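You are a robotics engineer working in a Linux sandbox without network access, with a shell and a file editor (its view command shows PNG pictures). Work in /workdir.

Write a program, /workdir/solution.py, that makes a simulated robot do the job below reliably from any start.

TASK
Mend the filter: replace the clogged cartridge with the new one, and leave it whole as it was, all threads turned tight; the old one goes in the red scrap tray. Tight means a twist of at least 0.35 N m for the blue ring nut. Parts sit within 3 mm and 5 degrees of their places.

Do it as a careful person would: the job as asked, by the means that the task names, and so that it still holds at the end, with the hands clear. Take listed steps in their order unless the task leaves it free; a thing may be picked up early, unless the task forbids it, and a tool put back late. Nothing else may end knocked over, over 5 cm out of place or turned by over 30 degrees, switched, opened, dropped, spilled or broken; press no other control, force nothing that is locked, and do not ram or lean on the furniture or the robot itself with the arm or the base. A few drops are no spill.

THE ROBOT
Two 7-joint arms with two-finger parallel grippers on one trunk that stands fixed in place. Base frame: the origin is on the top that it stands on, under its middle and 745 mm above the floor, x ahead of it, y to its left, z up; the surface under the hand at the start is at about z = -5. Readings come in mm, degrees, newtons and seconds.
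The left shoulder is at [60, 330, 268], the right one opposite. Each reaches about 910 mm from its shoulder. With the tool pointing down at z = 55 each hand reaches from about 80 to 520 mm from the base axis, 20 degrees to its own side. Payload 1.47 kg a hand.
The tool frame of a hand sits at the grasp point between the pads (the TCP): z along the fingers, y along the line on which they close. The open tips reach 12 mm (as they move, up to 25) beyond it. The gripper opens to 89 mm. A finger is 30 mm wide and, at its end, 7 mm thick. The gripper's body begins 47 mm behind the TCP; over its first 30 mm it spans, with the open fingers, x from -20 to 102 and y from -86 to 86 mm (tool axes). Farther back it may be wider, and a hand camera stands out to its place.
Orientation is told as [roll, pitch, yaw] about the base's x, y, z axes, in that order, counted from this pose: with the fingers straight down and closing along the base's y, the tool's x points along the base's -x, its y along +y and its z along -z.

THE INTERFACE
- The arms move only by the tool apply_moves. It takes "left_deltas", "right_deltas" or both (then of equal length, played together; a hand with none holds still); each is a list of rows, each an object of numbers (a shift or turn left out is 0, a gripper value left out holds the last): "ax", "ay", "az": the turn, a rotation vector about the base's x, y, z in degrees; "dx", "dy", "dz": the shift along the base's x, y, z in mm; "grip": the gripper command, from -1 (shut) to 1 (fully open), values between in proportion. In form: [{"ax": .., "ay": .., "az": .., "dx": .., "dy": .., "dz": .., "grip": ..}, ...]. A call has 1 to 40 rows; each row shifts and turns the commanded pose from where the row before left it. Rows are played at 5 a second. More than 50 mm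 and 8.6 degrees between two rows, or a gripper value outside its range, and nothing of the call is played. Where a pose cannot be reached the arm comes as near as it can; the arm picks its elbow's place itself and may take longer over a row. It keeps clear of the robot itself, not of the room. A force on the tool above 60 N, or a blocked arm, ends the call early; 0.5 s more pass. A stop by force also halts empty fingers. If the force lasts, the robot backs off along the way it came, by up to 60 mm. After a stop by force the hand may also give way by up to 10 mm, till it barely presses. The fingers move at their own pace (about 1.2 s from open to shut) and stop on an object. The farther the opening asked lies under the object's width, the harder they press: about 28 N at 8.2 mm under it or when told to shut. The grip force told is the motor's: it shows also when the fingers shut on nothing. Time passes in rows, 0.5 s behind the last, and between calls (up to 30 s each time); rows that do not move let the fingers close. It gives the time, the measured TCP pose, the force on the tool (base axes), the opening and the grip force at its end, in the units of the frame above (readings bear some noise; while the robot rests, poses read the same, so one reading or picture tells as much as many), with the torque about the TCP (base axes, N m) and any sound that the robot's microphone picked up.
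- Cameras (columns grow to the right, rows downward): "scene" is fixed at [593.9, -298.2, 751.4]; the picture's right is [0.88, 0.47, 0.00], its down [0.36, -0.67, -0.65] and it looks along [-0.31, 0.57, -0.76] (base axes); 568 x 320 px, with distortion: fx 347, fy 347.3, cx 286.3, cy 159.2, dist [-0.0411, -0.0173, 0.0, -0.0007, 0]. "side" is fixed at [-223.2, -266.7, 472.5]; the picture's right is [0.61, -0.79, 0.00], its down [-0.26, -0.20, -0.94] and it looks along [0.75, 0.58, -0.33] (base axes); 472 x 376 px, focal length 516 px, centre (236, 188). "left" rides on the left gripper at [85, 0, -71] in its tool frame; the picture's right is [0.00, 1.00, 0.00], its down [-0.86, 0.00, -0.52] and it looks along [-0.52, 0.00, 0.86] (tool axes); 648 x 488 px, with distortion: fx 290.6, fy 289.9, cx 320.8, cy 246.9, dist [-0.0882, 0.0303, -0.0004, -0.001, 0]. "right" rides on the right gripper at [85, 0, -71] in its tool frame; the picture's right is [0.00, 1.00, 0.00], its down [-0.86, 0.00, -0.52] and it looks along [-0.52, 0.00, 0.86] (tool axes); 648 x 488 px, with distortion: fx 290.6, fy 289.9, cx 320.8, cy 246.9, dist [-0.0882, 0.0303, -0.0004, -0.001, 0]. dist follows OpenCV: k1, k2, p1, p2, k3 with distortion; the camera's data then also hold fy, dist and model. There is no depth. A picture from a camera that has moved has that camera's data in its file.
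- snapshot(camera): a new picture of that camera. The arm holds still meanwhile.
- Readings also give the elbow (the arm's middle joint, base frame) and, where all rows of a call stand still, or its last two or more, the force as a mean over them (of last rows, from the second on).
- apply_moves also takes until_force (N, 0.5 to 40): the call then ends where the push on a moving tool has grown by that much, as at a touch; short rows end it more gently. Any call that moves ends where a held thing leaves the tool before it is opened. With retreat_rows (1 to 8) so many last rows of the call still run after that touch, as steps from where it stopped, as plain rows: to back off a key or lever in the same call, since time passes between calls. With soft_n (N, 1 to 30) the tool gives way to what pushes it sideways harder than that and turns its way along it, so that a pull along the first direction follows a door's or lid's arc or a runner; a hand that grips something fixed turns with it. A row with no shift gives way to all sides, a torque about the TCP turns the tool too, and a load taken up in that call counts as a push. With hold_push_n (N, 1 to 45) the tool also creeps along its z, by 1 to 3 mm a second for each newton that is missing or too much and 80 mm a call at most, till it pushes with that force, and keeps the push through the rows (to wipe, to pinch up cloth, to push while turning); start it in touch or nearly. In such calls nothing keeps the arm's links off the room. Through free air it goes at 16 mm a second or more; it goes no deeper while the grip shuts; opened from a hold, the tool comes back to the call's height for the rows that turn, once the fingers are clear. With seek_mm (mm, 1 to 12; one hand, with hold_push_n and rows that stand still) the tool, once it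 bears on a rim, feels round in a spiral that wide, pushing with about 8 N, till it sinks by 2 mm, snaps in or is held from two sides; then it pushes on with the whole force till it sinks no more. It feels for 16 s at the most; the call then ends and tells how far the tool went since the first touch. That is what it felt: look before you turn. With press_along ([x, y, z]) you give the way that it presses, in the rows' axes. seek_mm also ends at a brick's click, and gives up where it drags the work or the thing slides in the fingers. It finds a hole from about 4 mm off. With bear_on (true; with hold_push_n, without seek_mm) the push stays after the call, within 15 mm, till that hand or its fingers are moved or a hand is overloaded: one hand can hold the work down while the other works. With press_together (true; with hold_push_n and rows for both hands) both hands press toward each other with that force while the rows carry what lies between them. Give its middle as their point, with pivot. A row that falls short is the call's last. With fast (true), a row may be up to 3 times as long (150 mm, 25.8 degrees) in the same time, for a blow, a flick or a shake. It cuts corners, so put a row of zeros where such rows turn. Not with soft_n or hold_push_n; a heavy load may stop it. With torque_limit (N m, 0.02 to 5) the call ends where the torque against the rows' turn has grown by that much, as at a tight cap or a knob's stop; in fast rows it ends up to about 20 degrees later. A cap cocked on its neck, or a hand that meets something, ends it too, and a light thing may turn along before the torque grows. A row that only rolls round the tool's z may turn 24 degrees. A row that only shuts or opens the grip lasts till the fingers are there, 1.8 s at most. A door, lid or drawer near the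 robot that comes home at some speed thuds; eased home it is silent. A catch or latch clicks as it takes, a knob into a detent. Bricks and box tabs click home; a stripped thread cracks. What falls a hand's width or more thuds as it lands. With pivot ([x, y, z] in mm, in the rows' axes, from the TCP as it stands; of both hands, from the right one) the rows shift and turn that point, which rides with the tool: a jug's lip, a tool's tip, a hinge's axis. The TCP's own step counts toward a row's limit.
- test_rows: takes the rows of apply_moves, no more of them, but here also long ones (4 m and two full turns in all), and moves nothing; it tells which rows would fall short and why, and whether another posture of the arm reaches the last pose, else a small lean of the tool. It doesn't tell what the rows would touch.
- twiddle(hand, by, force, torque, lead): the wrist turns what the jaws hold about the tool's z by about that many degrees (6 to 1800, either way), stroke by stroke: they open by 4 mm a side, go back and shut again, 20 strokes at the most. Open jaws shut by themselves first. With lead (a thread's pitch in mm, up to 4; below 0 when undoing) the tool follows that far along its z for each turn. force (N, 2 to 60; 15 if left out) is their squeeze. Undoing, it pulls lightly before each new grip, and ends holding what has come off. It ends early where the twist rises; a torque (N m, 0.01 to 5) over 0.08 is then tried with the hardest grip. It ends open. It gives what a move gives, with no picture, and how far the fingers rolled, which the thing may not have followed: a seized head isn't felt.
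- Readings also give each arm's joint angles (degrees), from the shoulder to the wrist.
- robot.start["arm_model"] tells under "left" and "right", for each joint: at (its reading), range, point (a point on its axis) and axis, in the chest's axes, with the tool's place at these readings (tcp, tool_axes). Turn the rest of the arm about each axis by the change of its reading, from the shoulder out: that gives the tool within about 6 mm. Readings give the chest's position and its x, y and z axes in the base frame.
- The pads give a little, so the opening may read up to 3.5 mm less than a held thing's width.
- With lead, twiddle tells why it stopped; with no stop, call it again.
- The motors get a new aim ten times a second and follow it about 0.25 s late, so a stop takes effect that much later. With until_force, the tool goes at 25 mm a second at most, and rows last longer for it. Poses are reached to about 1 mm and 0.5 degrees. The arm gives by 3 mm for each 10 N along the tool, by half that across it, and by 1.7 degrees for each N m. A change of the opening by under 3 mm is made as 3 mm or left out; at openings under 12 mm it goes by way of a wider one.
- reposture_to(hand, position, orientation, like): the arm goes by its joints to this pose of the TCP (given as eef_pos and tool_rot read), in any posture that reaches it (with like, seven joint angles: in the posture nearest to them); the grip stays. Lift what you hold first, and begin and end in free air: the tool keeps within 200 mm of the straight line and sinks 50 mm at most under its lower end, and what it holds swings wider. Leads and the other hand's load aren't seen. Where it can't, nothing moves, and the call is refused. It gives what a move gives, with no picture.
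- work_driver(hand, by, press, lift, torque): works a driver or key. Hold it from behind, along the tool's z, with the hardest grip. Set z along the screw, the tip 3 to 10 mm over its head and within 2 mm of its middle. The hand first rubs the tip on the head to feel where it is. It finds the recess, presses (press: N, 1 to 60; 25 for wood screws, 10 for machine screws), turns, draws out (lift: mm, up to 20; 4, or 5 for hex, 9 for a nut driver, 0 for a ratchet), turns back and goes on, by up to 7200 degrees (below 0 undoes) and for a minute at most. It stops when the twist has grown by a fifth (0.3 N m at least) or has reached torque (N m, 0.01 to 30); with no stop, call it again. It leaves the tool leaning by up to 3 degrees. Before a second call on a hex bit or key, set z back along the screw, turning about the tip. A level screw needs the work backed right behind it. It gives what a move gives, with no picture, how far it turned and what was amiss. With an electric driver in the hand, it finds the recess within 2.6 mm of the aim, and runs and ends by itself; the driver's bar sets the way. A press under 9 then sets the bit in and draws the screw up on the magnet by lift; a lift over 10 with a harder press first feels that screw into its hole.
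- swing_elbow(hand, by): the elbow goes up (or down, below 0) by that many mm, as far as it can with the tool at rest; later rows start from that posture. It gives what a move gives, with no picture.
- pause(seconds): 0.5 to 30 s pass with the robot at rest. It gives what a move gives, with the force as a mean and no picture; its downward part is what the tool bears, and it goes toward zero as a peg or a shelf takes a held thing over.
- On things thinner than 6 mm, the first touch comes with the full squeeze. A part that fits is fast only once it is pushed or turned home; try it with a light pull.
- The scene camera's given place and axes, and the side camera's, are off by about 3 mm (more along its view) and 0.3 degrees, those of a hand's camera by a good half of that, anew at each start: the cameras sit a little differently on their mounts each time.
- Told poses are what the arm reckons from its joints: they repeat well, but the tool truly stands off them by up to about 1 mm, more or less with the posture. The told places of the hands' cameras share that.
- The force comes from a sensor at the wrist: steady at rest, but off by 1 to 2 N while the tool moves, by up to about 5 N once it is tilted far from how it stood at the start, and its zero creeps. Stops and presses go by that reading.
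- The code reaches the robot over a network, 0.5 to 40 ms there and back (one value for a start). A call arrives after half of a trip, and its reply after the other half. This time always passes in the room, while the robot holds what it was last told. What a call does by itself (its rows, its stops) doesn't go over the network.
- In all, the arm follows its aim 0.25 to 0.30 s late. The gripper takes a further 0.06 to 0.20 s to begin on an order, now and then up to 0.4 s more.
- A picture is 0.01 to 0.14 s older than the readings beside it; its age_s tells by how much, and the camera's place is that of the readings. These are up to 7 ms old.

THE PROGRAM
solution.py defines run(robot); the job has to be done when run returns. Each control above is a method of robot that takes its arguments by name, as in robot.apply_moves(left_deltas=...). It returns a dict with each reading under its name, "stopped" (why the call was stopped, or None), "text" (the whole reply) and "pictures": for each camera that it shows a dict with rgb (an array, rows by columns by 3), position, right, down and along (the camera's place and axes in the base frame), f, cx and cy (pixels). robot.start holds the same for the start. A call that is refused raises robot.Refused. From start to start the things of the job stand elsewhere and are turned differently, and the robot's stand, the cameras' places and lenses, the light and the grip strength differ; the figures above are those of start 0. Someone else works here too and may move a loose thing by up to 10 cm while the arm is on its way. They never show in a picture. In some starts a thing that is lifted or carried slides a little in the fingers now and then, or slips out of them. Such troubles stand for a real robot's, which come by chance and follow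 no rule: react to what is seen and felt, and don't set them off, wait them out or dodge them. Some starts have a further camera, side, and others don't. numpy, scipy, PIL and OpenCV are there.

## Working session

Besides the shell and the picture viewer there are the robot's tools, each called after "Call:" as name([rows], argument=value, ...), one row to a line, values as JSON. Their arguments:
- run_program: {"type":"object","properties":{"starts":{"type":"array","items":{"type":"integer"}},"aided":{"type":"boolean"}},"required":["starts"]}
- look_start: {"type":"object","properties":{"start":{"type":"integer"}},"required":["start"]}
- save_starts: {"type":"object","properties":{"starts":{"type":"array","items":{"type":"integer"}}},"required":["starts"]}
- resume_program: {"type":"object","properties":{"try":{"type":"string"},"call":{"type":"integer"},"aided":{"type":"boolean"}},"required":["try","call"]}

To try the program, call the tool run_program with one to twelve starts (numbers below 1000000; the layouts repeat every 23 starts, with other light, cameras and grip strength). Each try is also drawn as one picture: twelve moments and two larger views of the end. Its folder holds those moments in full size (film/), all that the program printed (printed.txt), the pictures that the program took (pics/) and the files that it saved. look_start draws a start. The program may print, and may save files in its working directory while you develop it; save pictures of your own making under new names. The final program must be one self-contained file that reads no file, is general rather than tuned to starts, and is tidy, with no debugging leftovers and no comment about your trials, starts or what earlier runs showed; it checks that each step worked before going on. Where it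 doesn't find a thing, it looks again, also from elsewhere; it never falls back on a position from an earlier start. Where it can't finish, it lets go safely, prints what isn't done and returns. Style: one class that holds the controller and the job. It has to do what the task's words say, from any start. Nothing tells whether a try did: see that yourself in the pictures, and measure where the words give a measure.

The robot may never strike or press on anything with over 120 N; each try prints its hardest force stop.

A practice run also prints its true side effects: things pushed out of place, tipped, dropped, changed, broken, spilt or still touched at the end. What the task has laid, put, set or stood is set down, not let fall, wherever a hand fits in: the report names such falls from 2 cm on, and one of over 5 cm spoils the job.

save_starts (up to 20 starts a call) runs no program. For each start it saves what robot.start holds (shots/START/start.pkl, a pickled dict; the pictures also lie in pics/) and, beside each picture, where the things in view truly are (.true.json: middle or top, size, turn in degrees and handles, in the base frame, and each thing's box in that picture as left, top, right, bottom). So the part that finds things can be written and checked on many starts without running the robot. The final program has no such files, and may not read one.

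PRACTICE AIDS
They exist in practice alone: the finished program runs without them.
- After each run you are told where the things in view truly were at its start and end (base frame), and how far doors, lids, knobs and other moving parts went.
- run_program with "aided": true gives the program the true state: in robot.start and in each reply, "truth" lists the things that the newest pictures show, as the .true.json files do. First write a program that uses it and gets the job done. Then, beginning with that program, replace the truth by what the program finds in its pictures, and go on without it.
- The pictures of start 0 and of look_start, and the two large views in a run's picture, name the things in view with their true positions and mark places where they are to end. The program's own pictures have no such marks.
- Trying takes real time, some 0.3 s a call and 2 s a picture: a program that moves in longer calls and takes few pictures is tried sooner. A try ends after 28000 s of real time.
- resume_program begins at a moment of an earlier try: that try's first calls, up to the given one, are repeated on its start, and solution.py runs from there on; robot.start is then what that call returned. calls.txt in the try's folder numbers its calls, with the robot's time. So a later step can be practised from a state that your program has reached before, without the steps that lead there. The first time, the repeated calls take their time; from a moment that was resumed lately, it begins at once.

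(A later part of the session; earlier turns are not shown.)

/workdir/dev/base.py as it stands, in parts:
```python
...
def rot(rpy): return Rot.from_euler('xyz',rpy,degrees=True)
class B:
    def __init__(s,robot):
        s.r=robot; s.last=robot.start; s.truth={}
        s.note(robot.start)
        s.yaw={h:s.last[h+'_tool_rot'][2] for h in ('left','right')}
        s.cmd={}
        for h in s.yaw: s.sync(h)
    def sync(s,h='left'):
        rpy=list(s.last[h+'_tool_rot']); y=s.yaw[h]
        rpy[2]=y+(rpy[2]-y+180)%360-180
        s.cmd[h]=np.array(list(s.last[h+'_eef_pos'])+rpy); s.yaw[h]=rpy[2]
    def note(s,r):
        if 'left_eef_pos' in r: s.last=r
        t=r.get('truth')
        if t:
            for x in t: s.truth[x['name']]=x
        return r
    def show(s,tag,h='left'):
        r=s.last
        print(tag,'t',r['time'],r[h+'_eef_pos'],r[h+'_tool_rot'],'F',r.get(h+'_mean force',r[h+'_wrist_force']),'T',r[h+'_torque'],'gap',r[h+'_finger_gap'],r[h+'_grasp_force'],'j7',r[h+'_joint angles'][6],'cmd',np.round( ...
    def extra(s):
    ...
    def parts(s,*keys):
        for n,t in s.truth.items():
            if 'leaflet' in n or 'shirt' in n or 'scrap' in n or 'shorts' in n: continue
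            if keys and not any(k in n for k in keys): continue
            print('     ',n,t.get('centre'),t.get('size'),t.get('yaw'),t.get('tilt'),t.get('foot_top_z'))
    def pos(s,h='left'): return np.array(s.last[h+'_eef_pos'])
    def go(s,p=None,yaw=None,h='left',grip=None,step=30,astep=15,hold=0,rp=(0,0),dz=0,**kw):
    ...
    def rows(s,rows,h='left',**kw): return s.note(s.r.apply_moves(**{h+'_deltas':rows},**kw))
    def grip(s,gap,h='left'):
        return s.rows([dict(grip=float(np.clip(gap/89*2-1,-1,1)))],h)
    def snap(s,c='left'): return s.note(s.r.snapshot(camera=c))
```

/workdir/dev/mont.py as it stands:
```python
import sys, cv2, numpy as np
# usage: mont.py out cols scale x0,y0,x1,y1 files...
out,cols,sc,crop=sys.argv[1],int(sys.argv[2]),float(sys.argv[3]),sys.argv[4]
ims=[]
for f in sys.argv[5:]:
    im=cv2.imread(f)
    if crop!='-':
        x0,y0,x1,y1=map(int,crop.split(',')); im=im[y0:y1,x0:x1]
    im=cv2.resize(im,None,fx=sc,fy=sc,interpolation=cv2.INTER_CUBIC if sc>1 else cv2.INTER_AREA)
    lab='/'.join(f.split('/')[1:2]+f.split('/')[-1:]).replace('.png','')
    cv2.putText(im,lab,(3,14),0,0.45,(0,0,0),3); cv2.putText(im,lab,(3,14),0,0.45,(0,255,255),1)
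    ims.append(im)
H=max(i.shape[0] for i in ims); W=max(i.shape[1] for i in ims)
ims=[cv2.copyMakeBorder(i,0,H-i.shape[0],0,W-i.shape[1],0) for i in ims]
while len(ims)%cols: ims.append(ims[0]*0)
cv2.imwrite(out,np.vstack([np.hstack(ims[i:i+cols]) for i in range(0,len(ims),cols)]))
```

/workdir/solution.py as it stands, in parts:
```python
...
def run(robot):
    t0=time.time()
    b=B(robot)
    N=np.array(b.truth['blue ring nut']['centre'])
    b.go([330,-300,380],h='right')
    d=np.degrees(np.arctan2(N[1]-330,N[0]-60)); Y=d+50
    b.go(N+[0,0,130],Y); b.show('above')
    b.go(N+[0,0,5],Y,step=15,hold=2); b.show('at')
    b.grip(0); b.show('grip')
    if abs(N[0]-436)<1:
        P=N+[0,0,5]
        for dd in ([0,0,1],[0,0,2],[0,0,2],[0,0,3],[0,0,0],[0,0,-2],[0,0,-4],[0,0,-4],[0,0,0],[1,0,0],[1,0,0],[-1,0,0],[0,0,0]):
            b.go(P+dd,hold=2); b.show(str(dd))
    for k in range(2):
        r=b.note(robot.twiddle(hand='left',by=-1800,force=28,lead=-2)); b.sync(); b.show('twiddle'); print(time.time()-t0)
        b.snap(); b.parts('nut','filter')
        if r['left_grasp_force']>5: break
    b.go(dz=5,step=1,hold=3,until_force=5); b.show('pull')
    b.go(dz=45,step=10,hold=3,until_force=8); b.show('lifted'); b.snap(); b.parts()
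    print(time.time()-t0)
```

```bash
cd /workdir
python3 - <<'E'
s=open('dev/base.py').read()
s=s.replace("class B:","""LOG=open('log.txt','w')
def log(*a): print(*a,file=LOG,flush=True)
def tips(gap): return 12+np.sqrt(55**2-(35.465-(89-gap)/2)**2)-42.04
class B:""").replace("        print(tag,","        log(tag,").replace("            print('     ',n","            log('     ',n")
s+='''
    def dirof(s,p): return np.degrees(np.arctan2(p[1]-330,p[0]-60))
    def repost(s,p,j7):
        d=s.dirof(p); yaw=d+180+j7
        r=s.note(s.r.reposture_to(hand='left',position=[float(x) for x in p],orientation=[0,0,float((yaw+180)%360-180)],like=[-d,-15,0,70,0,85,j7]))
        s.cmd['left']=np.array(list(p)+[0,0,yaw],float); s.yaw['left']=yaw
        log('repost',r['left_joint angles'],r['left_elbow'])
    def resync(s):
        r=s.last; j=r['left_joint angles']
        s.yaw['left']=s.dirof(s.pos())+180+j[6]; s.sync()
'''
open('dev/base.py','w').write(s)
E
cat > dev/e4.py <<'E'
def run(robot):
    t0=time.time()
    b=B(robot); T=lambda n:b.truth[n]
    C=lambda n:np.array(T(n)['centre'])
    s=T('clogged cartridge')['size'][2]/110
    z0,zh=T('limescale filter')['foot_top_z']
    N=C('blue ring nut')
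    b.go(dz=400-b.pos('right')[2],h='right'); b.go([330,-300,400],h='right')
    b.go(dz=400-b.pos()[2])
    b.repost([N[0]-40,N[1]+30,380],-90)
    Y=b.dirof(N)+90
    def xy(p,z): return np.array([p[0],p[1],z])
    def look(tag): b.snap(); b.show(tag); log('   joints',b.last['left_joint angles']); b.parts('nut','dome','seal','cartridge')
    b.go(xy(N,zh+100),Y); look('above')
    zn=T('blue ring nut')['foot_top_z'][0]+tips(52*s)+1.5
    b.go(xy(N,zn),step=15,hold=2); b.grip(0); look('grip nut')
    for k in range(3):
        r=b.note(robot.twiddle(hand='left',by=-1800,force=28,lead=-2)); b.resync(); b.show('twiddle')
        if r['left_grasp_force']>5: break
    b.go(dz=55,step=10,until_force=8); look('lifted')
    N=C('white filter dome')
    a=np.radians(b.dirof(N)); u=np.array([np.cos(a),np.sin(a),0]); v=np.array([-u[1],u[0],0])
    spots={'blue ring nut':N-u*170+v*100,'white filter dome':N-u*170+v*10,'black seal disc':N-u*170-v*75}
    def park(n,ztcp):
        p=spots[n]
        b.go(xy(p,zh+85),b.dirof(p)+90); look('over spot')
        b.go(xy(p,ztcp+10)); b.go(dz=-16,step=2,until_force=4); b.show('down'); 
        g=b.last['left_finger_gap']; b.grip(g+20); b.go(dz=50); look('parked'); b.go(xy(p,zh+85))
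    park('blue ring nut',z0+tips(52*s)+1.5)
    b.go(xy(N,zh+85),Y,grip=70); look('over dome')
    b.go(xy(N,zh+12*s+24.5),step=15,hold=2); look('at dome'); b.grip(0); look('grip dome')
    b.go(dz=45,step=5,until_force=8); look('lifted')
    park('white filter dome',z0+8*s+24.5)
    b.go(xy(N,zh+85),Y,grip=60); look('over seal')
    b.go(xy(N,zh+5*s+25.5),step=15,hold=2); look('at seal'); b.grip(0); look('grip seal')
    b.go(dz=45,step=5,until_force=8); look('lifted')
    park('black seal disc',z0+5*s+25.5)
    b.go(xy(N,zh+85),Y,grip=50); look('over old')
    b.go(xy(N,zh+3*s+25.5),step=15,hold=2); look('at old'); b.grip(0); look('grip old')
    b.go(dz=20,step=2,until_force=10); look('lifted')
    b.go(dz=85,step=10,until_force=10); look('lifted')
    p=T('filter scrap')['top']
    b.go(xy(p,b.cmd['left'][2]),b.dirof(p)+90); look('over tray')
    b.go(xy(p,p[2]+87*s+25.5+10)); b.go(dz=-16,step=2,until_force=4); b.show('down'); b.grip(40); b.go(dz=50); look('scrapped')
    b.go(xy(N,zh+85),Y); look('over housing')
    b.go(xy(N,zh+35),Y); look('over housing')
    b.go(xy(N,zh+85),Y)
    p=C('new cartridge'); 
    b.go(xy(p,zh+85),b.dirof(p)+90); look('over new')
    b.go(xy(p,T('new cartridge')['foot_top_z'][0]+87*s+25.5),step=15,hold=2); look('at new'); b.grip(0); look('grip new')
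    b.go(dz=20,step=2,until_force=10); look('lifted')
    b.go(xy(p,zh+87*s+25.5+20)); look('up')
    b.go(xy(N,b.cmd['left'][2]),Y); look('over housing')
    print(time.time()-t0)
E
cat dev/base.py dev/e4.py > solution.py
```

```text
(no output)
```

Call:
run_program(starts=[0,14,21], aided=true)

```text
start 0: the program ran to its end; ended at 179 s after 87 calls; force stops 1, the hardest at 60 N; side effects: lime filter was pushed out of place; filter new is still touched; picture: runs/007_start0/film.png
truly, at the start (base frame, mm): new cartridge middle [411.0, -5.0, 54.0], turned -106.0 degrees; white filter dome middle [436.0, 144.0, 133.0], turned -105.0 degrees; blue ring nut middle [436.0, 144.0, 114.0], turned -105.0 degrees; clogged cartridge middle [436.0, 144.0, 84.0], turned -105.0 degrees; filter scrap top [429.0, 340.0, -1.0], turned -98.0 degrees; spares tray middle [411.0, -5.0, 3.0], turned -106.0 degrees; limescale filter leaflet middle [617.0, 66.0, 127.0], turned -103.0 degrees; limescale filter middle [436.0, 144.0, 54.0], turned -105.0 degrees; red scrap tray middle [429.0, 340.0, 10.0], turned -98.0 degrees; yellow t-shirt middle [537.0, -233.0, 30.0], its own corners (two of the hem, then the upper outer ends) [[461.0, -209.0, -4.0], [539.0, -210.0, -4.0], [529.0, -333.0, -4.0], [497.0, -148.0, -2.0]], the middle of its top edge [613.0, -308.0, -4.0], 17% lying open
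truly, at the end (base frame, mm): new cartridge middle [436.0, 145.0, 188.0], turned -88.0 degrees; black seal disc middle [245.0, 155.0, 122.0], turned -118.0 degrees; white filter dome middle [287.0, 239.0, 11.0], turned -107.0 degrees; blue ring nut middle [329.0, 306.0, 21.0], turned 92.0 degrees; clogged cartridge middle [244.0, 155.0, 84.0], turned 177.0 degrees; filter scrap top [429.0, 340.0, -1.0], turned -98.0 degrees; limescale filter leaflet middle [617.0, 66.0, 127.0], turned -103.0 degrees; spares tray middle [411.0, -5.0, 3.0], turned -106.0 degrees; limescale filter middle [244.0, 155.0, 54.0], turned -176.0 degrees; red scrap tray middle [429.0, 340.0, 10.0], turned -98.0 degrees; yellow t-shirt middle [537.0, -233.0, 30.0], its own corners (two of the hem, then the upper outer ends) [[461.0, -209.0, -4.0], [539.0, -210.0, -4.0], [529.0, -333.0, -4.0], [497.0, -148.0, -2.0]], the middle of its top edge [613.0, -308.0, -4.0], 17% lying open
285.06798911094666

start 14: the program ran to its end; ended at 188 s after 87 calls; force stops 1, the hardest at 106 N; side effects: lime filter was pushed out of place; filter new is still touched; picture: runs/007_start14/film.png
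truly, at the start (base frame, mm): new cartridge middle [280.0, 47.0, 46.0], turned -121.0 degrees; white filter dome middle [434.0, 124.0, 119.0], turned -148.0 degrees; blue ring nut middle [434.0, 124.0, 102.0], turned -148.0 degrees; clogged cartridge middle [434.0, 124.0, 74.0], turned -148.0 degrees; filter scrap top [537.0, 282.0, -4.0], turned -136.0 degrees; limescale filter leaflet middle [548.0, -27.0, 124.0], turned -149.0 degrees; limescale filter middle [434.0, 124.0, 46.0], turned -148.0 degrees; spares tray middle [280.0, 47.0, -1.0], turned -121.0 degrees; yellow t-shirt middle [249.0, -221.0, 27.0], its own corners (two of the hem, then the upper outer ends) [[210.0, -150.0, -7.0], [265.0, -205.0, -7.0], [174.0, -287.0, -7.0], [278.0, -131.0, -6.0]], the middle of its top edge [253.0, -327.0, -7.0], 17% lying open; red scrap tray middle [537.0, 282.0, 7.0], turned -136.0 degrees
truly, at the end (base frame, mm): new cartridge middle [433.0, 123.0, 172.0], turned -89.0 degrees; black seal disc middle [273.0, 164.0, 110.0], turned -148.0 degrees; white filter dome middle [194.0, 248.0, 6.0], turned -156.0 degrees; blue ring nut middle [333.0, 296.0, 1.0], turned 53.0 degrees; clogged cartridge middle [272.0, 164.0, 74.0], turned -150.0 degrees; filter scrap top [537.0, 282.0, -4.0], turned -136.0 degrees; limescale filter leaflet middle [548.0, -27.0, 124.0], turned -149.0 degrees; limescale filter middle [272.0, 164.0, 46.0], turned -85.0 degrees; red scrap tray middle [537.0, 282.0, 7.0], turned -136.0 degrees; spares tray middle [263.0, 24.0, -1.0], turned -115.0 degrees; yellow t-shirt middle [249.0, -221.0, 27.0], its own corners (two of the hem, then the upper outer ends) [[210.0, -150.0, -7.0], [265.0, -205.0, -7.0], [174.0, -287.0, -7.0], [278.0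, -131.0, -6.0]], the middle of its top edge [253.0, -327.0, -7.0], 17% lying open
274.05857968330383

start 21: the program ran to its end; ended at 190 s after 87 calls; force stops 1, the hardest at 70 N; side effects: lime filter was pushed out of place; filter new is still touched; picture: runs/007_start21/film.png
truly, at the start (base frame, mm): new cartridge middle [280.0, 10.0, 63.0], turned -135.0 degrees; white filter dome middle [431.0, 104.0, 148.0], turned -146.0 degrees; blue ring nut middle [431.0, 104.0, 128.0], turned -146.0 degrees; clogged cartridge middle [431.0, 104.0, 95.0], turned -146.0 degrees; filter scrap top [571.0, 274.0, 3.0], turned -160.0 degrees; limescale filter leaflet middle [558.0, -35.0, 132.0], turned -144.0 degrees; spares tray middle [280.0, 10.0, 8.0], turned -135.0 degrees; limescale filter middle [431.0, 104.0, 63.0], turned -146.0 degrees; red scrap tray middle [571.0, 274.0, 14.0], turned -160.0 degrees; yellow t-shirt middle [260.0, -248.0, 34.0], its own corners (two of the hem, then the upper outer ends) [[218.0, -179.0, 1.0], [276.0, -231.0, 0.0], [188.0, -317.0, 0.0], [286.0, -157.0, 2.0]], the middle of its top edge [268.0, -353.0, 0.0], 17% lying open
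truly, at the end (base frame, mm): new cartridge middle [433.0, 102.0, 206.0], turned -107.0 degrees; black seal disc middle [261.0, 165.0, 137.0], turned -128.0 degrees; white filter dome middle [148.0, 196.0, 16.0], turned -167.0 degrees; blue ring nut middle [338.0, 279.0, 10.0], turned 61.0 degrees; clogged cartridge middle [260.0, 165.0, 95.0], turned -47.0 degrees; filter scrap top [571.0, 274.0, 3.0], turned -160.0 degrees; limescale filter leaflet middle [558.0, -35.0, 132.0], turned -144.0 degrees; limescale filter middle [261.0, 165.0, 63.0], turned -54.0 degrees; spares tray middle [277.0, -15.0, 8.0], turned -132.0 degrees; red scrap tray middle [571.0, 274.0, 14.0], turned -160.0 degrees; yellow t-shirt middle [260.0, -248.0, 34.0], its own corners (two of the hem, then the upper outer ends) [[218.0, -179.0, 1.0], [276.0, -231.0, 0.0], [188.0, -317.0, 0.0], [286.0, -157.0, 2.0]], the middle of its top edge [268.0, -353.0, 0.0], 17% lying open
286.5537226200104
```

```bash
cd /workdir; ls runs/007_start0 | head; ls runs/007_start0/pics | grep png | tr '\n' ' '; grep -v "joints\|^      new\|^      clog" runs/007_start0/log.txt | cut -c1-135 | head -62
```

```text
calls.txt
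film
film.png
log.txt
pics
printed.txt
solution.py
000_left.png 000_right.png 000_scene.png 000_side.png 007_left.png 011_left.png 017_left.png 020_left.png 026_left.png 029_left.png 031_left.png 034_left.png 036_left.png 038_left.png 044_left.png 047_left.png 050_left.png 052_left.png 054_left.png 056_left.png 062_left.png 065_left.png 068_left.png 070_left.png 072_left.png 075_left.png 077_left.png 082_left.png 085_left.png 087_left.png 090_left.png 092_left.png 094_left.png 097_left.png 099_left.png 101_left.png repost [43.7, -20.5, -14.7, 111.7, -5.2, 88.5, -84.9] [29.0, 378.0, 559.9]
above t 8.3 [435.8, 144.0, 212.9] [0.2, 0.0, 63.6] F [0.3, -0.5, -0.7] T [0.08, 0.05, 0.0] gap 88.7 0.1 j7 -87.7 cmd [436.0, 144.0, 213
      white filter dome [436.0, 144.0, 133.0] [44.0, 44.0, 32.0] -105.0 0 [117.0, 149.0]
      blue ring nut [436.0, 144.0, 114.0] [54.0, 54.0, 21.0] -105.0 0 [104.0, 125.0]
grip nut t 12.5 [436.1, 144.0, 127.8] [0.1, 0.0, 63.6] F [-0.02, 0.0, -0.12] T [0.03, 0.0, -0.02] gap 52.8 27.5 j7 -89.8 cmd [436.0, 14
      white filter dome [436.0, 144.0, 133.0] [44.0, 44.0, 32.0] -105.0 0 [117.0, 149.0]
      blue ring nut [436.0, 144.0, 114.0] [54.0, 54.0, 21.0] -105.0 0 [104.0, 125.0]
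twiddle t 78.8 [436.6, 144.3, 133.9] [0.6, -0.5, -56.4] F [-0.23, -0.25, -0.44] T [0.05, -0.02, 0.0] gap 66.4 0.0 j7 149.8 cmd [436.6, 
twiddle t 96.6 [435.7, 144.5, 140.0] [0.7, -0.4, -56.3] F [-0.7, 0.0, -1.1] T [0.01, -0.11, -0.01] gap 52.5 27.6 j7 149.8 cmd [435.7, 1
lifted t 99.3 [436.1, 144.7, 195.3] [-0.2, 0.1, -56.3] F [-0.2, 0.1, -0.9] T [0.0, -0.02, -0.01] gap 52.5 26.9 j7 148.5 cmd [435.7, 144
      white filter dome [436.0, 144.0, 133.0] [44.0, 44.0, 32.0] -105.0 0 [117.0, 149.0]
      blue ring nut [435.0, 144.0, 181.0] [54.0, 54.0, 21.0] -42.0 0 [170.0, 192.0]
      black seal disc [436.0, 144.0, 122.0] [44.0, 44.0, 18.0] -105.0 0 [113.0, 131.0]
over spot t 105.5 [329.5, 310.1, 197.4] [0.0, -0.1, 85.8] F [-0.1, 0.0, -0.7] T [0.01, -0.02, 0.0] gap 52.5 27.1 j7 -68.5 cmd [328.0, 3
      white filter dome [436.0, 144.0, 133.0] [44.0, 44.0, 32.0] -105.0 0 [117.0, 149.0]
      blue ring nut [329.0, 310.0, 184.0] [54.0, 54.0, 21.0] 100.0 1 [173.0, 195.0]
      black seal disc [436.0, 144.0, 122.0] [44.0, 44.0, 18.0] -105.0 0 [113.0, 131.0]
down t 109.2 [330.1, 309.9, 21.3] [-0.5, 0.0, 85.8] F [-0.4, -0.2, 1.7] T [-0.03, -0.15, 0.0] gap 56.3 26.7 j7 -72.8 cmd [330.1, 309.9,
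parked t 111.5 [329.3, 309.6, 70.8] [0.1, -0.2, 85.8] F [0.1, -0.1, -0.6] T [0.02, 0.01, -0.01] gap 76.3 0.1 j7 -69.1 cmd [330.1, 309.9
      white filter dome [436.0, 144.0, 133.0] [44.0, 44.0, 32.0] -105.0 0 [117.0, 149.0]
      blue ring nut [329.0, 306.0, 21.0] [54.0, 54.0, 21.0] 92.0 46 [-10.0, 52.0]
      black seal disc [436.0, 144.0, 122.0] [44.0, 44.0, 18.0] -105.0 0 [113.0, 131.0]
over dome t 115.0 [435.5, 142.6, 197.5] [0.4, -0.1, 63.4] F [-0.4, -0.1, -0.4] T [-0.01, -0.05, -0.01] gap 69.6 0.2 j7 -85.7 cmd [436.0
      white filter dome [436.0, 144.0, 133.0] [44.0, 44.0, 32.0] -105.0 0 [117.0, 149.0]
      blue ring nut [329.0, 306.0, 21.0] [54.0, 54.0, 21.0] 92.0 46 [-10.0, 52.0]
      black seal disc [436.0, 144.0, 122.0] [44.0, 44.0, 18.0] -105.0 0 [113.0, 131.0]
at dome t 116.8 [434.8, 143.7, 149.2] [0.4, 0.1, 63.6] F [-0.15, -0.11, -0.63] T [-0.02, -0.05, 0.0] gap 69.6 0.0 j7 -87.9 cmd [436.0, 
      white filter dome [436.0, 144.0, 133.0] [44.0, 44.0, 32.0] -105.0 0 [117.0, 149.0]
      blue ring nut [329.0, 306.0, 21.0] [54.0, 54.0, 21.0] 92.0 46 [-10.0, 52.0]
      black seal disc [436.0, 144.0, 122.0] [44.0, 44.0, 18.0] -105.0 0 [113.0, 131.0]
grip dome t 118.3 [434.8, 143.6, 149.3] [0.4, 0.1, 63.6] F [-0.21, 0.01, -0.37] T [-0.05, -0.01, 0.0] gap 31.9 27.8 j7 -87.9 cmd [436.0
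      white filter dome [435.0, 145.0, 133.0] [44.0, 44.0, 32.0] -104.0 0 [117.0, 149.0]
      blue ring nut [329.0, 306.0, 21.0] [54.0, 54.0, 21.0] 92.0 46 [-10.0, 52.0]
      black seal disc [436.0, 144.0, 122.0] [44.0, 44.0, 18.0] -105.0 0 [113.0, 131.0]
lifted t 120.7 [435.3, 143.8, 194.5] [0.4, 0.1, 63.6] F [-0.2, 0.2, -0.9] T [-0.03, -0.04, 0.0] gap 31.9 28.1 j7 -86.0 cmd [436.0, 144.
      white filter dome [435.0, 145.0, 178.0] [44.0, 44.0, 32.0] -104.0 0 [162.0, 194.0]
      blue ring nut [329.0, 306.0, 21.0] [54.0, 54.0, 21.0] 92.0 46 [-10.0, 52.0]
      black seal disc [435.0, 145.0, 122.0] [44.0, 44.0, 18.0] -104.0 0 [113.0, 131.0]
over spot t 122.5 [286.4, 228.6, 197.2] [0.5, -0.1, 65.6] F [0.1, -0.4, -0.9] T [0.08, 0.02, 0.0] gap 31.9 27.6 j7 -73.4 cmd [288.1, 22
      white filter dome [286.0, 230.0, 181.0] [44.0, 44.0, 32.0] -102.0 0 [165.0, 197.0]
      blue ring nut [329.0, 306.0, 21.0] [54.0, 54.0, 21.0] 92.0 46 [-10.0, 52.0]
      black seal disc [435.0, 145.0, 122.0] [44.0, 44.0, 18.0] -104.0 0 [113.0, 131.0]
down t 126.1 [287.4, 228.5, 27.5] [0.6, 0.0, 65.5] F [-0.4, -0.2, 0.2] T [0.03, -0.06, 0.0] gap 31.9 27.7 j7 -74.2 cmd [287.4, 228.5, 2
parked t 128.2 [286.7, 228.2, 77.5] [-0.2, -0.1, 66.0] F [-0.3, -0.2, -0.5] T [0.03, -0.06, 0.0] gap 51.9 0.1 j7 -72.1 cmd [287.4, 228.
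      white filter dome [287.0, 230.0, 11.0] [44.0, 44.0, 32.0] -102.0 0 [-5.0, 27.0]
      blue ring nut [329.0, 306.0, 21.0] [54.0, 54.0, 21.0] 92.0 46 [-10.0, 52.0]
      black seal disc [435.0, 145.0, 122.0] [44.0, 44.0, 18.0] -104.0 0 [113.0, 131.0]
over seal t 131.5 [436.1, 143.4, 198.0] [0.1, 0.1, 64.0] F [-0.1, 0.2, -0.8] T [-0.02, -0.01, 0.0] gap 60.0 0.0 j7 -85.0 cmd [436.0, 14
      white filter dome [287.0, 230.0, 11.0] [44.0, 44.0, 32.0] -102.0 0 [-5.0, 27.0]
      blue ring nut [329.0, 306.0, 21.0] [54.0, 54.0, 21.0] 92.0 46 [-10.0, 52.0]
      black seal disc [435.0, 145.0, 122.0] [44.0, 44.0, 18.0] -104.0 0 [113.0, 131.0]
at seal t 133.3 [435.5, 143.8, 143.3] [-0.1, 0.1, 64.0] F [-0.18, -0.32, -0.7] T [0.03, -0.05, 0.0] gap 60.0 0.0 j7 -87.7 cmd [436.0, 1
      white filter dome [287.0, 230.0, 11.0] [44.0, 44.0, 32.0] -102.0 0 [-5.0, 27.0]
      blue ring nut [329.0, 306.0, 21.0] [54.0, 54.0, 21.0] 92.0 46 [-10.0, 52.0]
      black seal disc [435.0, 145.0, 122.0] [44.0, 44.0, 18.0] -104.0 0 [113.0, 131.0]
grip seal t 134.8 [435.4, 143.9, 143.2] [0.0, 0.1, 64.0] F [-0.39, -0.18, -0.54] T [0.02, -0.09, 0.0] gap 23.2 27.4 j7 -87.7 cmd [436.0
      white filter dome [287.0, 230.0, 11.0] [44.0, 44.0, 32.0] -102.0 0 [-5.0, 27.0]
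      blue ring nut [329.0, 306.0, 21.0] [54.0, 54.0, 21.0] 92.0 46 [-10.0, 52.0]
      black seal disc [435.0, 145.0, 122.0] [44.0, 44.0, 18.0] -104.0 0 [113.0, 131.0]
lifted t 137.2 [435.8, 144.1, 188.7] [-0.1, 0.1, 64.0] F [0.0, -0.2, -1.2] T [0.04, 0.0, 0.0] gap 23.2 28.2 j7 -85.5 cmd [436.0, 144.0,
      white filter dome [287.0, 230.0, 11.0] [44.0, 44.0, 32.0] -102.0 0 [-5.0, 27.0]
      blue ring nut [329.0, 306.0, 21.0] [54.0, 54.0, 21.0] 92.0 46 [-10.0, 52.0]
```

```bash
cd /workdir; P=runs/007_start0/pics; F=$(ls $P/*_left.png | sed -n '4,15p'); python3 dev/mont.py v.png 4 1.2 140,130,500,460 $F
```

```text
(no output)
```

View /workdir/v.png

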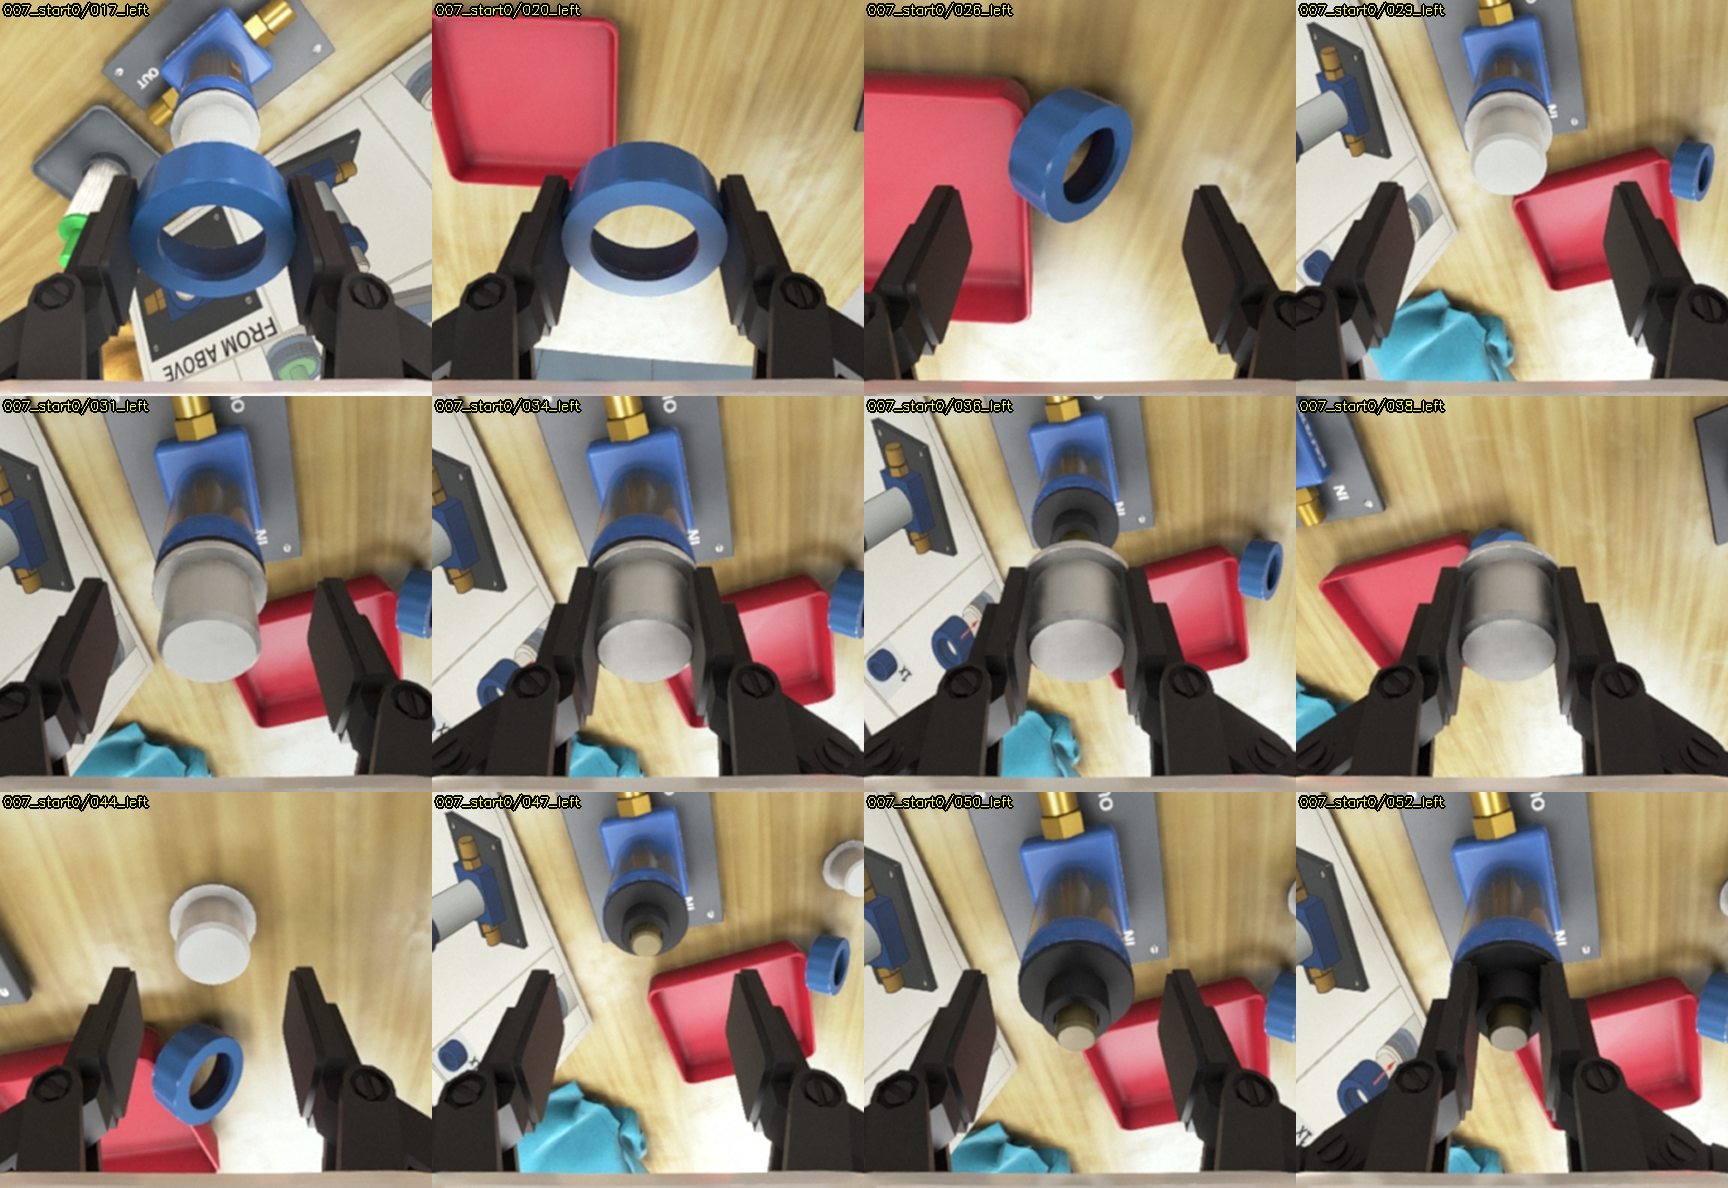

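```bash
cd /workdir; for s in 0 14 21; do echo S$s; grep -v "joints\|^      new\|^      white\|^      blue" runs/007_start$s/log.txt | awk '/^grip seal/{f=1} f' | cut -c1-125 | head -10; done; P=runs/007_start0/pics; F="$P/054_left.png $P/056_left.png $P/062_left.png $P/087_left.png $P/090_left.png $P/092_left.png $P/094_left.png $P/099_left.png"; python3 dev/mont.py v.png 4 1.1 130,20,510,460 $F;  grep -v "joints\|^      white\|^      blue\|^      cl\|^      bl" runs/007_start0/log.txt | tail -12 | cut -c1-125
```

```text
S0
grip seal t 134.8 [435.4, 143.9, 143.2] [0.0, 0.1, 64.0] F [-0.39, -0.18, -0.54] T [0.02, -0.09, 0.0] gap 23.2 27.4 j7 -87.7 
      clogged cartridge [435.0, 145.0, 84.0] [35.0, 35.0, 110.0] -104.0 0 [29.0, 139.0]
      black seal disc [435.0, 145.0, 122.0] [44.0, 44.0, 18.0] -104.0 0 [113.0, 131.0]
lifted t 137.2 [435.8, 144.1, 188.7] [-0.1, 0.1, 64.0] F [0.0, -0.2, -1.2] T [0.04, 0.0, 0.0] gap 23.2 28.2 j7 -85.5 cmd [436
      clogged cartridge [436.0, 145.0, 129.0] [35.0, 35.0, 110.0] -104.0 0 [74.0, 184.0]
      black seal disc [436.0, 145.0, 167.0] [44.0, 44.0, 18.0] -104.0 0 [158.0, 176.0]
over spot t 139.2 [248.8, 153.8, 196.2] [0.4, -0.1, 47.3] F [-2.9, 2.2, -1.9] T [0.21, 0.08, 0.0] gap 22.9 27.6 j7 -77.4 cmd 
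      clogged cartridge [245.0, 156.0, 134.0] [35.0, 35.0, 110.0] -178.0 5 [77.0, 191.0]
      black seal disc [248.0, 154.0, 173.0] [44.0, 44.0, 18.0] -118.0 4 [162.0, 184.0]
down t 141.4 [245.7, 154.6, 142.7] [1.2, -0.1, 47.1] F [0.0, 0.2, 0.0] T [0.0, -0.01, 0.0] gap 22.9 28.1 j7 -77.6 cmd [245.7,
S14
grip seal t 142.4 [433.5, 124.2, 130.8] [0.0, 0.1, 61.4] F [-0.23, -0.01, -0.02] T [0.0, -0.05, -0.02] gap 21.6 27.4 j7 -89.7
      clogged cartridge [434.0, 124.0, 74.0] [32.0, 32.0, 102.0] -149.0 1 [23.0, 125.0]
      black seal disc [434.0, 125.0, 109.0] [40.0, 40.0, 17.0] -149.0 0 [100.0, 117.0]
lifted t 144.8 [433.8, 124.1, 176.0] [-0.1, 0.1, 61.4] F [0.0, -0.2, -1.0] T [0.02, -0.01, -0.01] gap 21.6 27.8 j7 -87.4 cmd 
      clogged cartridge [434.0, 124.0, 119.0] [32.0, 32.0, 102.0] -149.0 0 [68.0, 170.0]
      black seal disc [434.0, 124.0, 154.0] [40.0, 40.0, 17.0] -149.0 0 [146.0, 163.0]
over spot t 146.7 [249.9, 141.5, 187.0] [0.1, -0.9, 45.0] F [2.9, 4.6, 1.8] T [0.27, -0.2, 0.01] gap 21.9 27.3 j7 -78.1 cmd [
      clogged cartridge [258.0, 149.0, 129.0] [32.0, 32.0, 102.0] -153.0 15 [75.0, 184.0]
      black seal disc [251.0, 142.0, 165.0] [40.0, 40.0, 17.0] -168.0 10 [152.0, 177.0]
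down t 149.2 [262.8, 141.4, 142.1] [0.1, -2.3, 45.4] F [3.2, 5.4, 0.3] T [0.16, -0.16, -0.02] gap 21.6 28.2 j7 -78.2 cmd [262
S21
grip seal t 143.0 [430.9, 104.3, 157.3] [0.3, -0.2, 58.5] F [-0.01, 0.03, 0.6] T [0.03, 0.01, 0.0] gap 25.2 27.5 j7 -89.3 cmd
      clogged cartridge [431.0, 104.0, 95.0] [38.0, 38.0, 119.0] -146.0 0 [36.0, 155.0]
      black seal disc [430.0, 105.0, 136.0] [47.0, 47.0, 19.0] -146.0 0 [126.0, 146.0]
lifted t 145.4 [430.7, 103.9, 202.4] [0.2, -0.2, 58.5] F [0.1, 0.0, -0.5] T [0.01, 0.03, -0.01] gap 25.2 28.3 j7 -87.9 cmd [4
      clogged cartridge [431.0, 104.0, 140.0] [38.0, 38.0, 119.0] -146.0 1 [80.0, 200.0]
      black seal disc [430.0, 104.0, 181.0] [47.0, 47.0, 19.0] -146.0 0 [171.0, 191.0]
over spot t 147.3 [246.5, 131.8, 211.9] [0.9, -0.7, 43.4] F [-0.9, 10.8, 4.2] T [0.43, 0.13, 0.12] gap 24.8 28.2 j7 -80.6 cmd
      clogged cartridge [253.0, 147.0, 147.0] [38.0, 38.0, 119.0] -66.0 15 [83.0, 211.0]
      black seal disc [249.0, 136.0, 187.0] [47.0, 47.0, 19.0] -150.0 14 [170.0, 204.0]
down t 149.6 [250.5, 141.8, 164.5] [3.1, -2.3, 44.1] F [0.2, 11.4, 0.3] T [0.14, 0.03, 0.1] gap 24.8 28.0 j7 -80.4 cmd [250.5
over new t 169.8 [411.3, -5.3, 197.9] [0.1, -0.1, 46.3] F [-0.2, -0.1, -0.2] T [0.02, -0.04, 0.0] gap 40.0 0.1 j7 -91.6 cmd [
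      new cartridge [411.0, -5.0, 54.0] [35.0, 35.0, 110.0] -106.0 0 [-1.0, 109.0]
at new t 171.9 [410.2, -4.8, 111.8] [-0.2, 0.1, 46.4] F [-0.22, -0.19, -0.66] T [0.02, -0.11, 0.0] gap 40.0 0.0 j7 -95.8 cmd 
      new cartridge [411.0, -5.0, 54.0] [35.0, 35.0, 110.0] -106.0 0 [-1.0, 109.0]
grip new t 173.5 [410.2, -4.8, 111.7] [-0.2, 0.1, 46.4] F [-0.33, -0.1, -0.55] T [0.04, -0.07, 0.0] gap 13.9 27.7 j7 -95.8 cm
      new cartridge [411.0, -4.0, 54.0] [35.0, 35.0, 110.0] -106.0 1 [-1.0, 109.0]
lifted t 176.0 [410.2, -4.5, 131.4] [-0.3, 0.1, 46.4] F [-0.5, 0.1, -1.2] T [-0.02, -0.07, 0.0] gap 13.9 27.9 j7 -94.7 cmd [4
      new cartridge [411.0, -4.0, 74.0] [35.0, 35.0, 110.0] -106.0 1 [19.0, 129.0]
up t 177.4 [410.5, -4.4, 245.1] [-0.2, 0.1, 46.4] F [-0.4, 0.2, -1.1] T [-0.02, -0.07, 0.0] gap 13.9 27.9 j7 -90.8 cmd [411.0
      new cartridge [411.0, -4.0, 188.0] [35.0, 35.0, 110.0] -106.0 1 [132.0, 243.0]
over housing t 179.2 [435.6, 144.0, 245.3] [-0.2, 0.0, 63.7] F [-0.7, -0.1, -1.1] T [0.03, -0.1, 0.0] gap 13.9 28.4 j7 -83.5 
      new cartridge [436.0, 145.0, 188.0] [35.0, 35.0, 110.0] -88.0 0 [133.0, 243.0]
```

View /workdir/v.png

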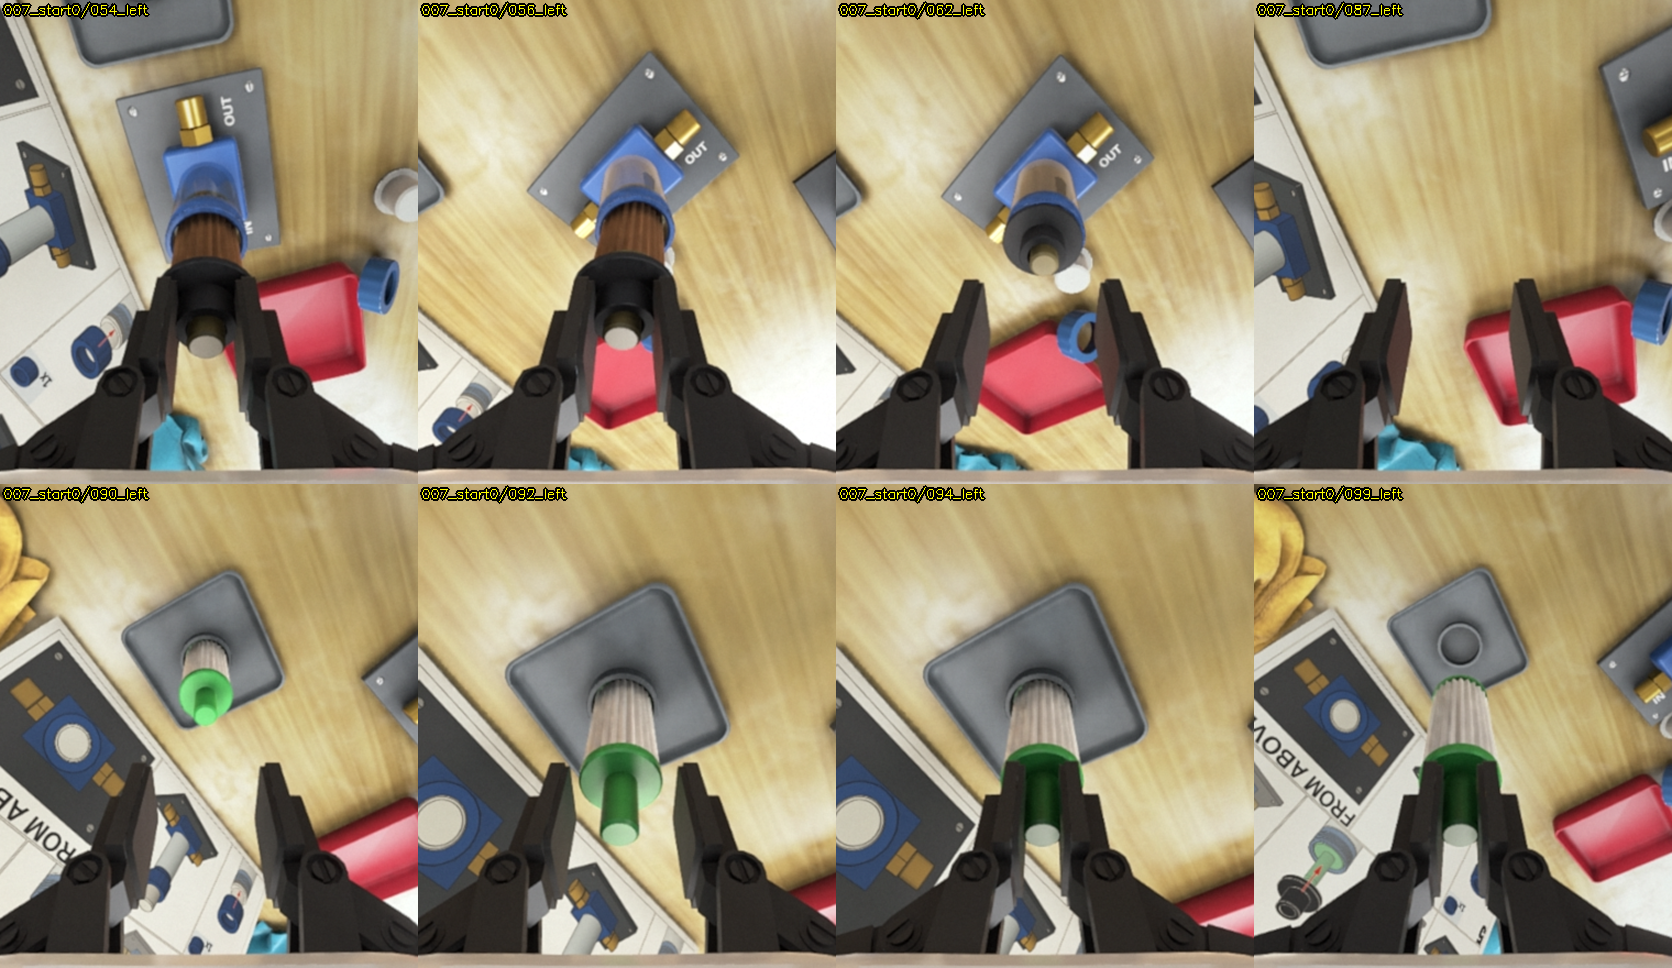

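```bash
cd /workdir; sed -n 38,50p runs/007_start0/calls.txt; cat > dev/e5.py <<'E'
def run(robot):
    b=B(robot); b.resync(); T=lambda n:b.truth[n]
    def look(tag): b.snap(); b.show(tag); b.parts('seal','clogged')
    look('start')
    s=1.0; zh=113; N=np.array(T('black seal disc')['centre'])
    def xy(p,z): return np.array([p[0],p[1],z])
    b.grip(65)
    # flange
    b.go(xy(N,zh+0.5+tips(44)),step=15,hold=2); b.grip(0); look('grip flange')
    for i in range(4):
        b.go(dz=3,step=1,hold=3); b.show('up')
    b.go(dz=18,step=3,hold=3); look('lifted')
    b.go(dz=-28,step=3); b.go(dz=-6,step=1,until_force=4); b.show('down'); b.grip(40); look('released')
    # hub, light
    b.go(xy(N,zh+5+25.5),step=15,hold=2); b.grip(29); b.grip(22.8); look('grip hub light')
    b.go(dz=30,yaw=b.cmd['left'][5]+60,step=2,hold=3); look('lifted twisting')
    b.go(dz=-28,step=3); b.go(dz=-6,step=1,until_force=4); b.show('down'); b.grip(40); look('released')
    b.go(xy(N,zh+5+25.5),step=15,hold=2); b.grip(0)
    b.rows([dict(dz=45),{}],fast=True); look('fast')
E
cat dev/base.py dev/e5.py > solution.py
```

```text
38 131.5 s apply_moves
39 131.5 s snapshot
40 133.3 s apply_moves
41 133.3 s snapshot
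42 134.8 s apply_moves
43 134.8 s snapshot
44 137.2 s apply_moves
45 137.2 s snapshot
46 139.2 s apply_moves
47 139.2 s snapshot
48 140.4 s apply_moves
49 141.4 s apply_moves
50 142.5 s apply_moves
```

Call:
resume_program(try="007_start0", call=38, aided=true)

```text
start 0: the program ran to its end; ended at 167 s after 29 calls; force stops 0; side effects: filter seal is still touched; picture: runs/008_start0/film.png
truly, at the start (base frame, mm): new cartridge middle [411.0, -5.0, 54.0], turned -106.0 degrees; white filter dome middle [436.0, 144.0, 133.0], turned -105.0 degrees; blue ring nut middle [436.0, 144.0, 114.0], turned -105.0 degrees; clogged cartridge middle [436.0, 144.0, 84.0], turned -105.0 degrees; filter scrap top [429.0, 340.0, -1.0], turned -98.0 degrees; spares tray middle [411.0, -5.0, 3.0], turned -106.0 degrees; limescale filter leaflet middle [617.0, 66.0, 127.0], turned -103.0 degrees; limescale filter middle [436.0, 144.0, 54.0], turned -105.0 degrees; red scrap tray middle [429.0, 340.0, 10.0], turned -98.0 degrees; yellow t-shirt middle [537.0, -233.0, 30.0], its own corners (two of the hem, then the upper outer ends) [[461.0, -209.0, -4.0], [539.0, -210.0, -4.0], [529.0, -333.0, -4.0], [497.0, -148.0, -2.0]], the middle of its top edge [613.0, -308.0, -4.0], 17% lying open
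truly, at the end (base frame, mm): new cartridge middle [411.0, -5.0, 54.0], turned -106.0 degrees; black seal disc middle [434.0, 145.0, 174.0], turned -43.0 degrees; white filter dome middle [287.0, 230.0, 11.0], turned -102.0 degrees; blue ring nut middle [329.0, 306.0, 21.0], turned 92.0 degrees; clogged cartridge middle [434.0, 145.0, 136.0], turned -43.0 degrees; filter scrap top [429.0, 340.0, -1.0], turned -98.0 degrees; limescale filter middle [436.0, 144.0, 54.0], turned -105.0 degrees; limescale filter leaflet middle [617.0, 66.0, 127.0], turned -103.0 degrees; spares tray middle [411.0, -5.0, 3.0], turned -106.0 degrees; red scrap tray middle [429.0, 340.0, 10.0], turned -98.0 degrees; yellow t-shirt middle [537.0, -233.0, 30.0], its own corners (two of the hem, then the upper outer ends) [[461.0, -209.0, -4.0], [539.0, -210.0, -4.0], [529.0, -333.0, -4.0], [497.0, -148.0, -2.0]], the middle of its top edge [613.0, -308.0, -4.0], 17% lying open
```

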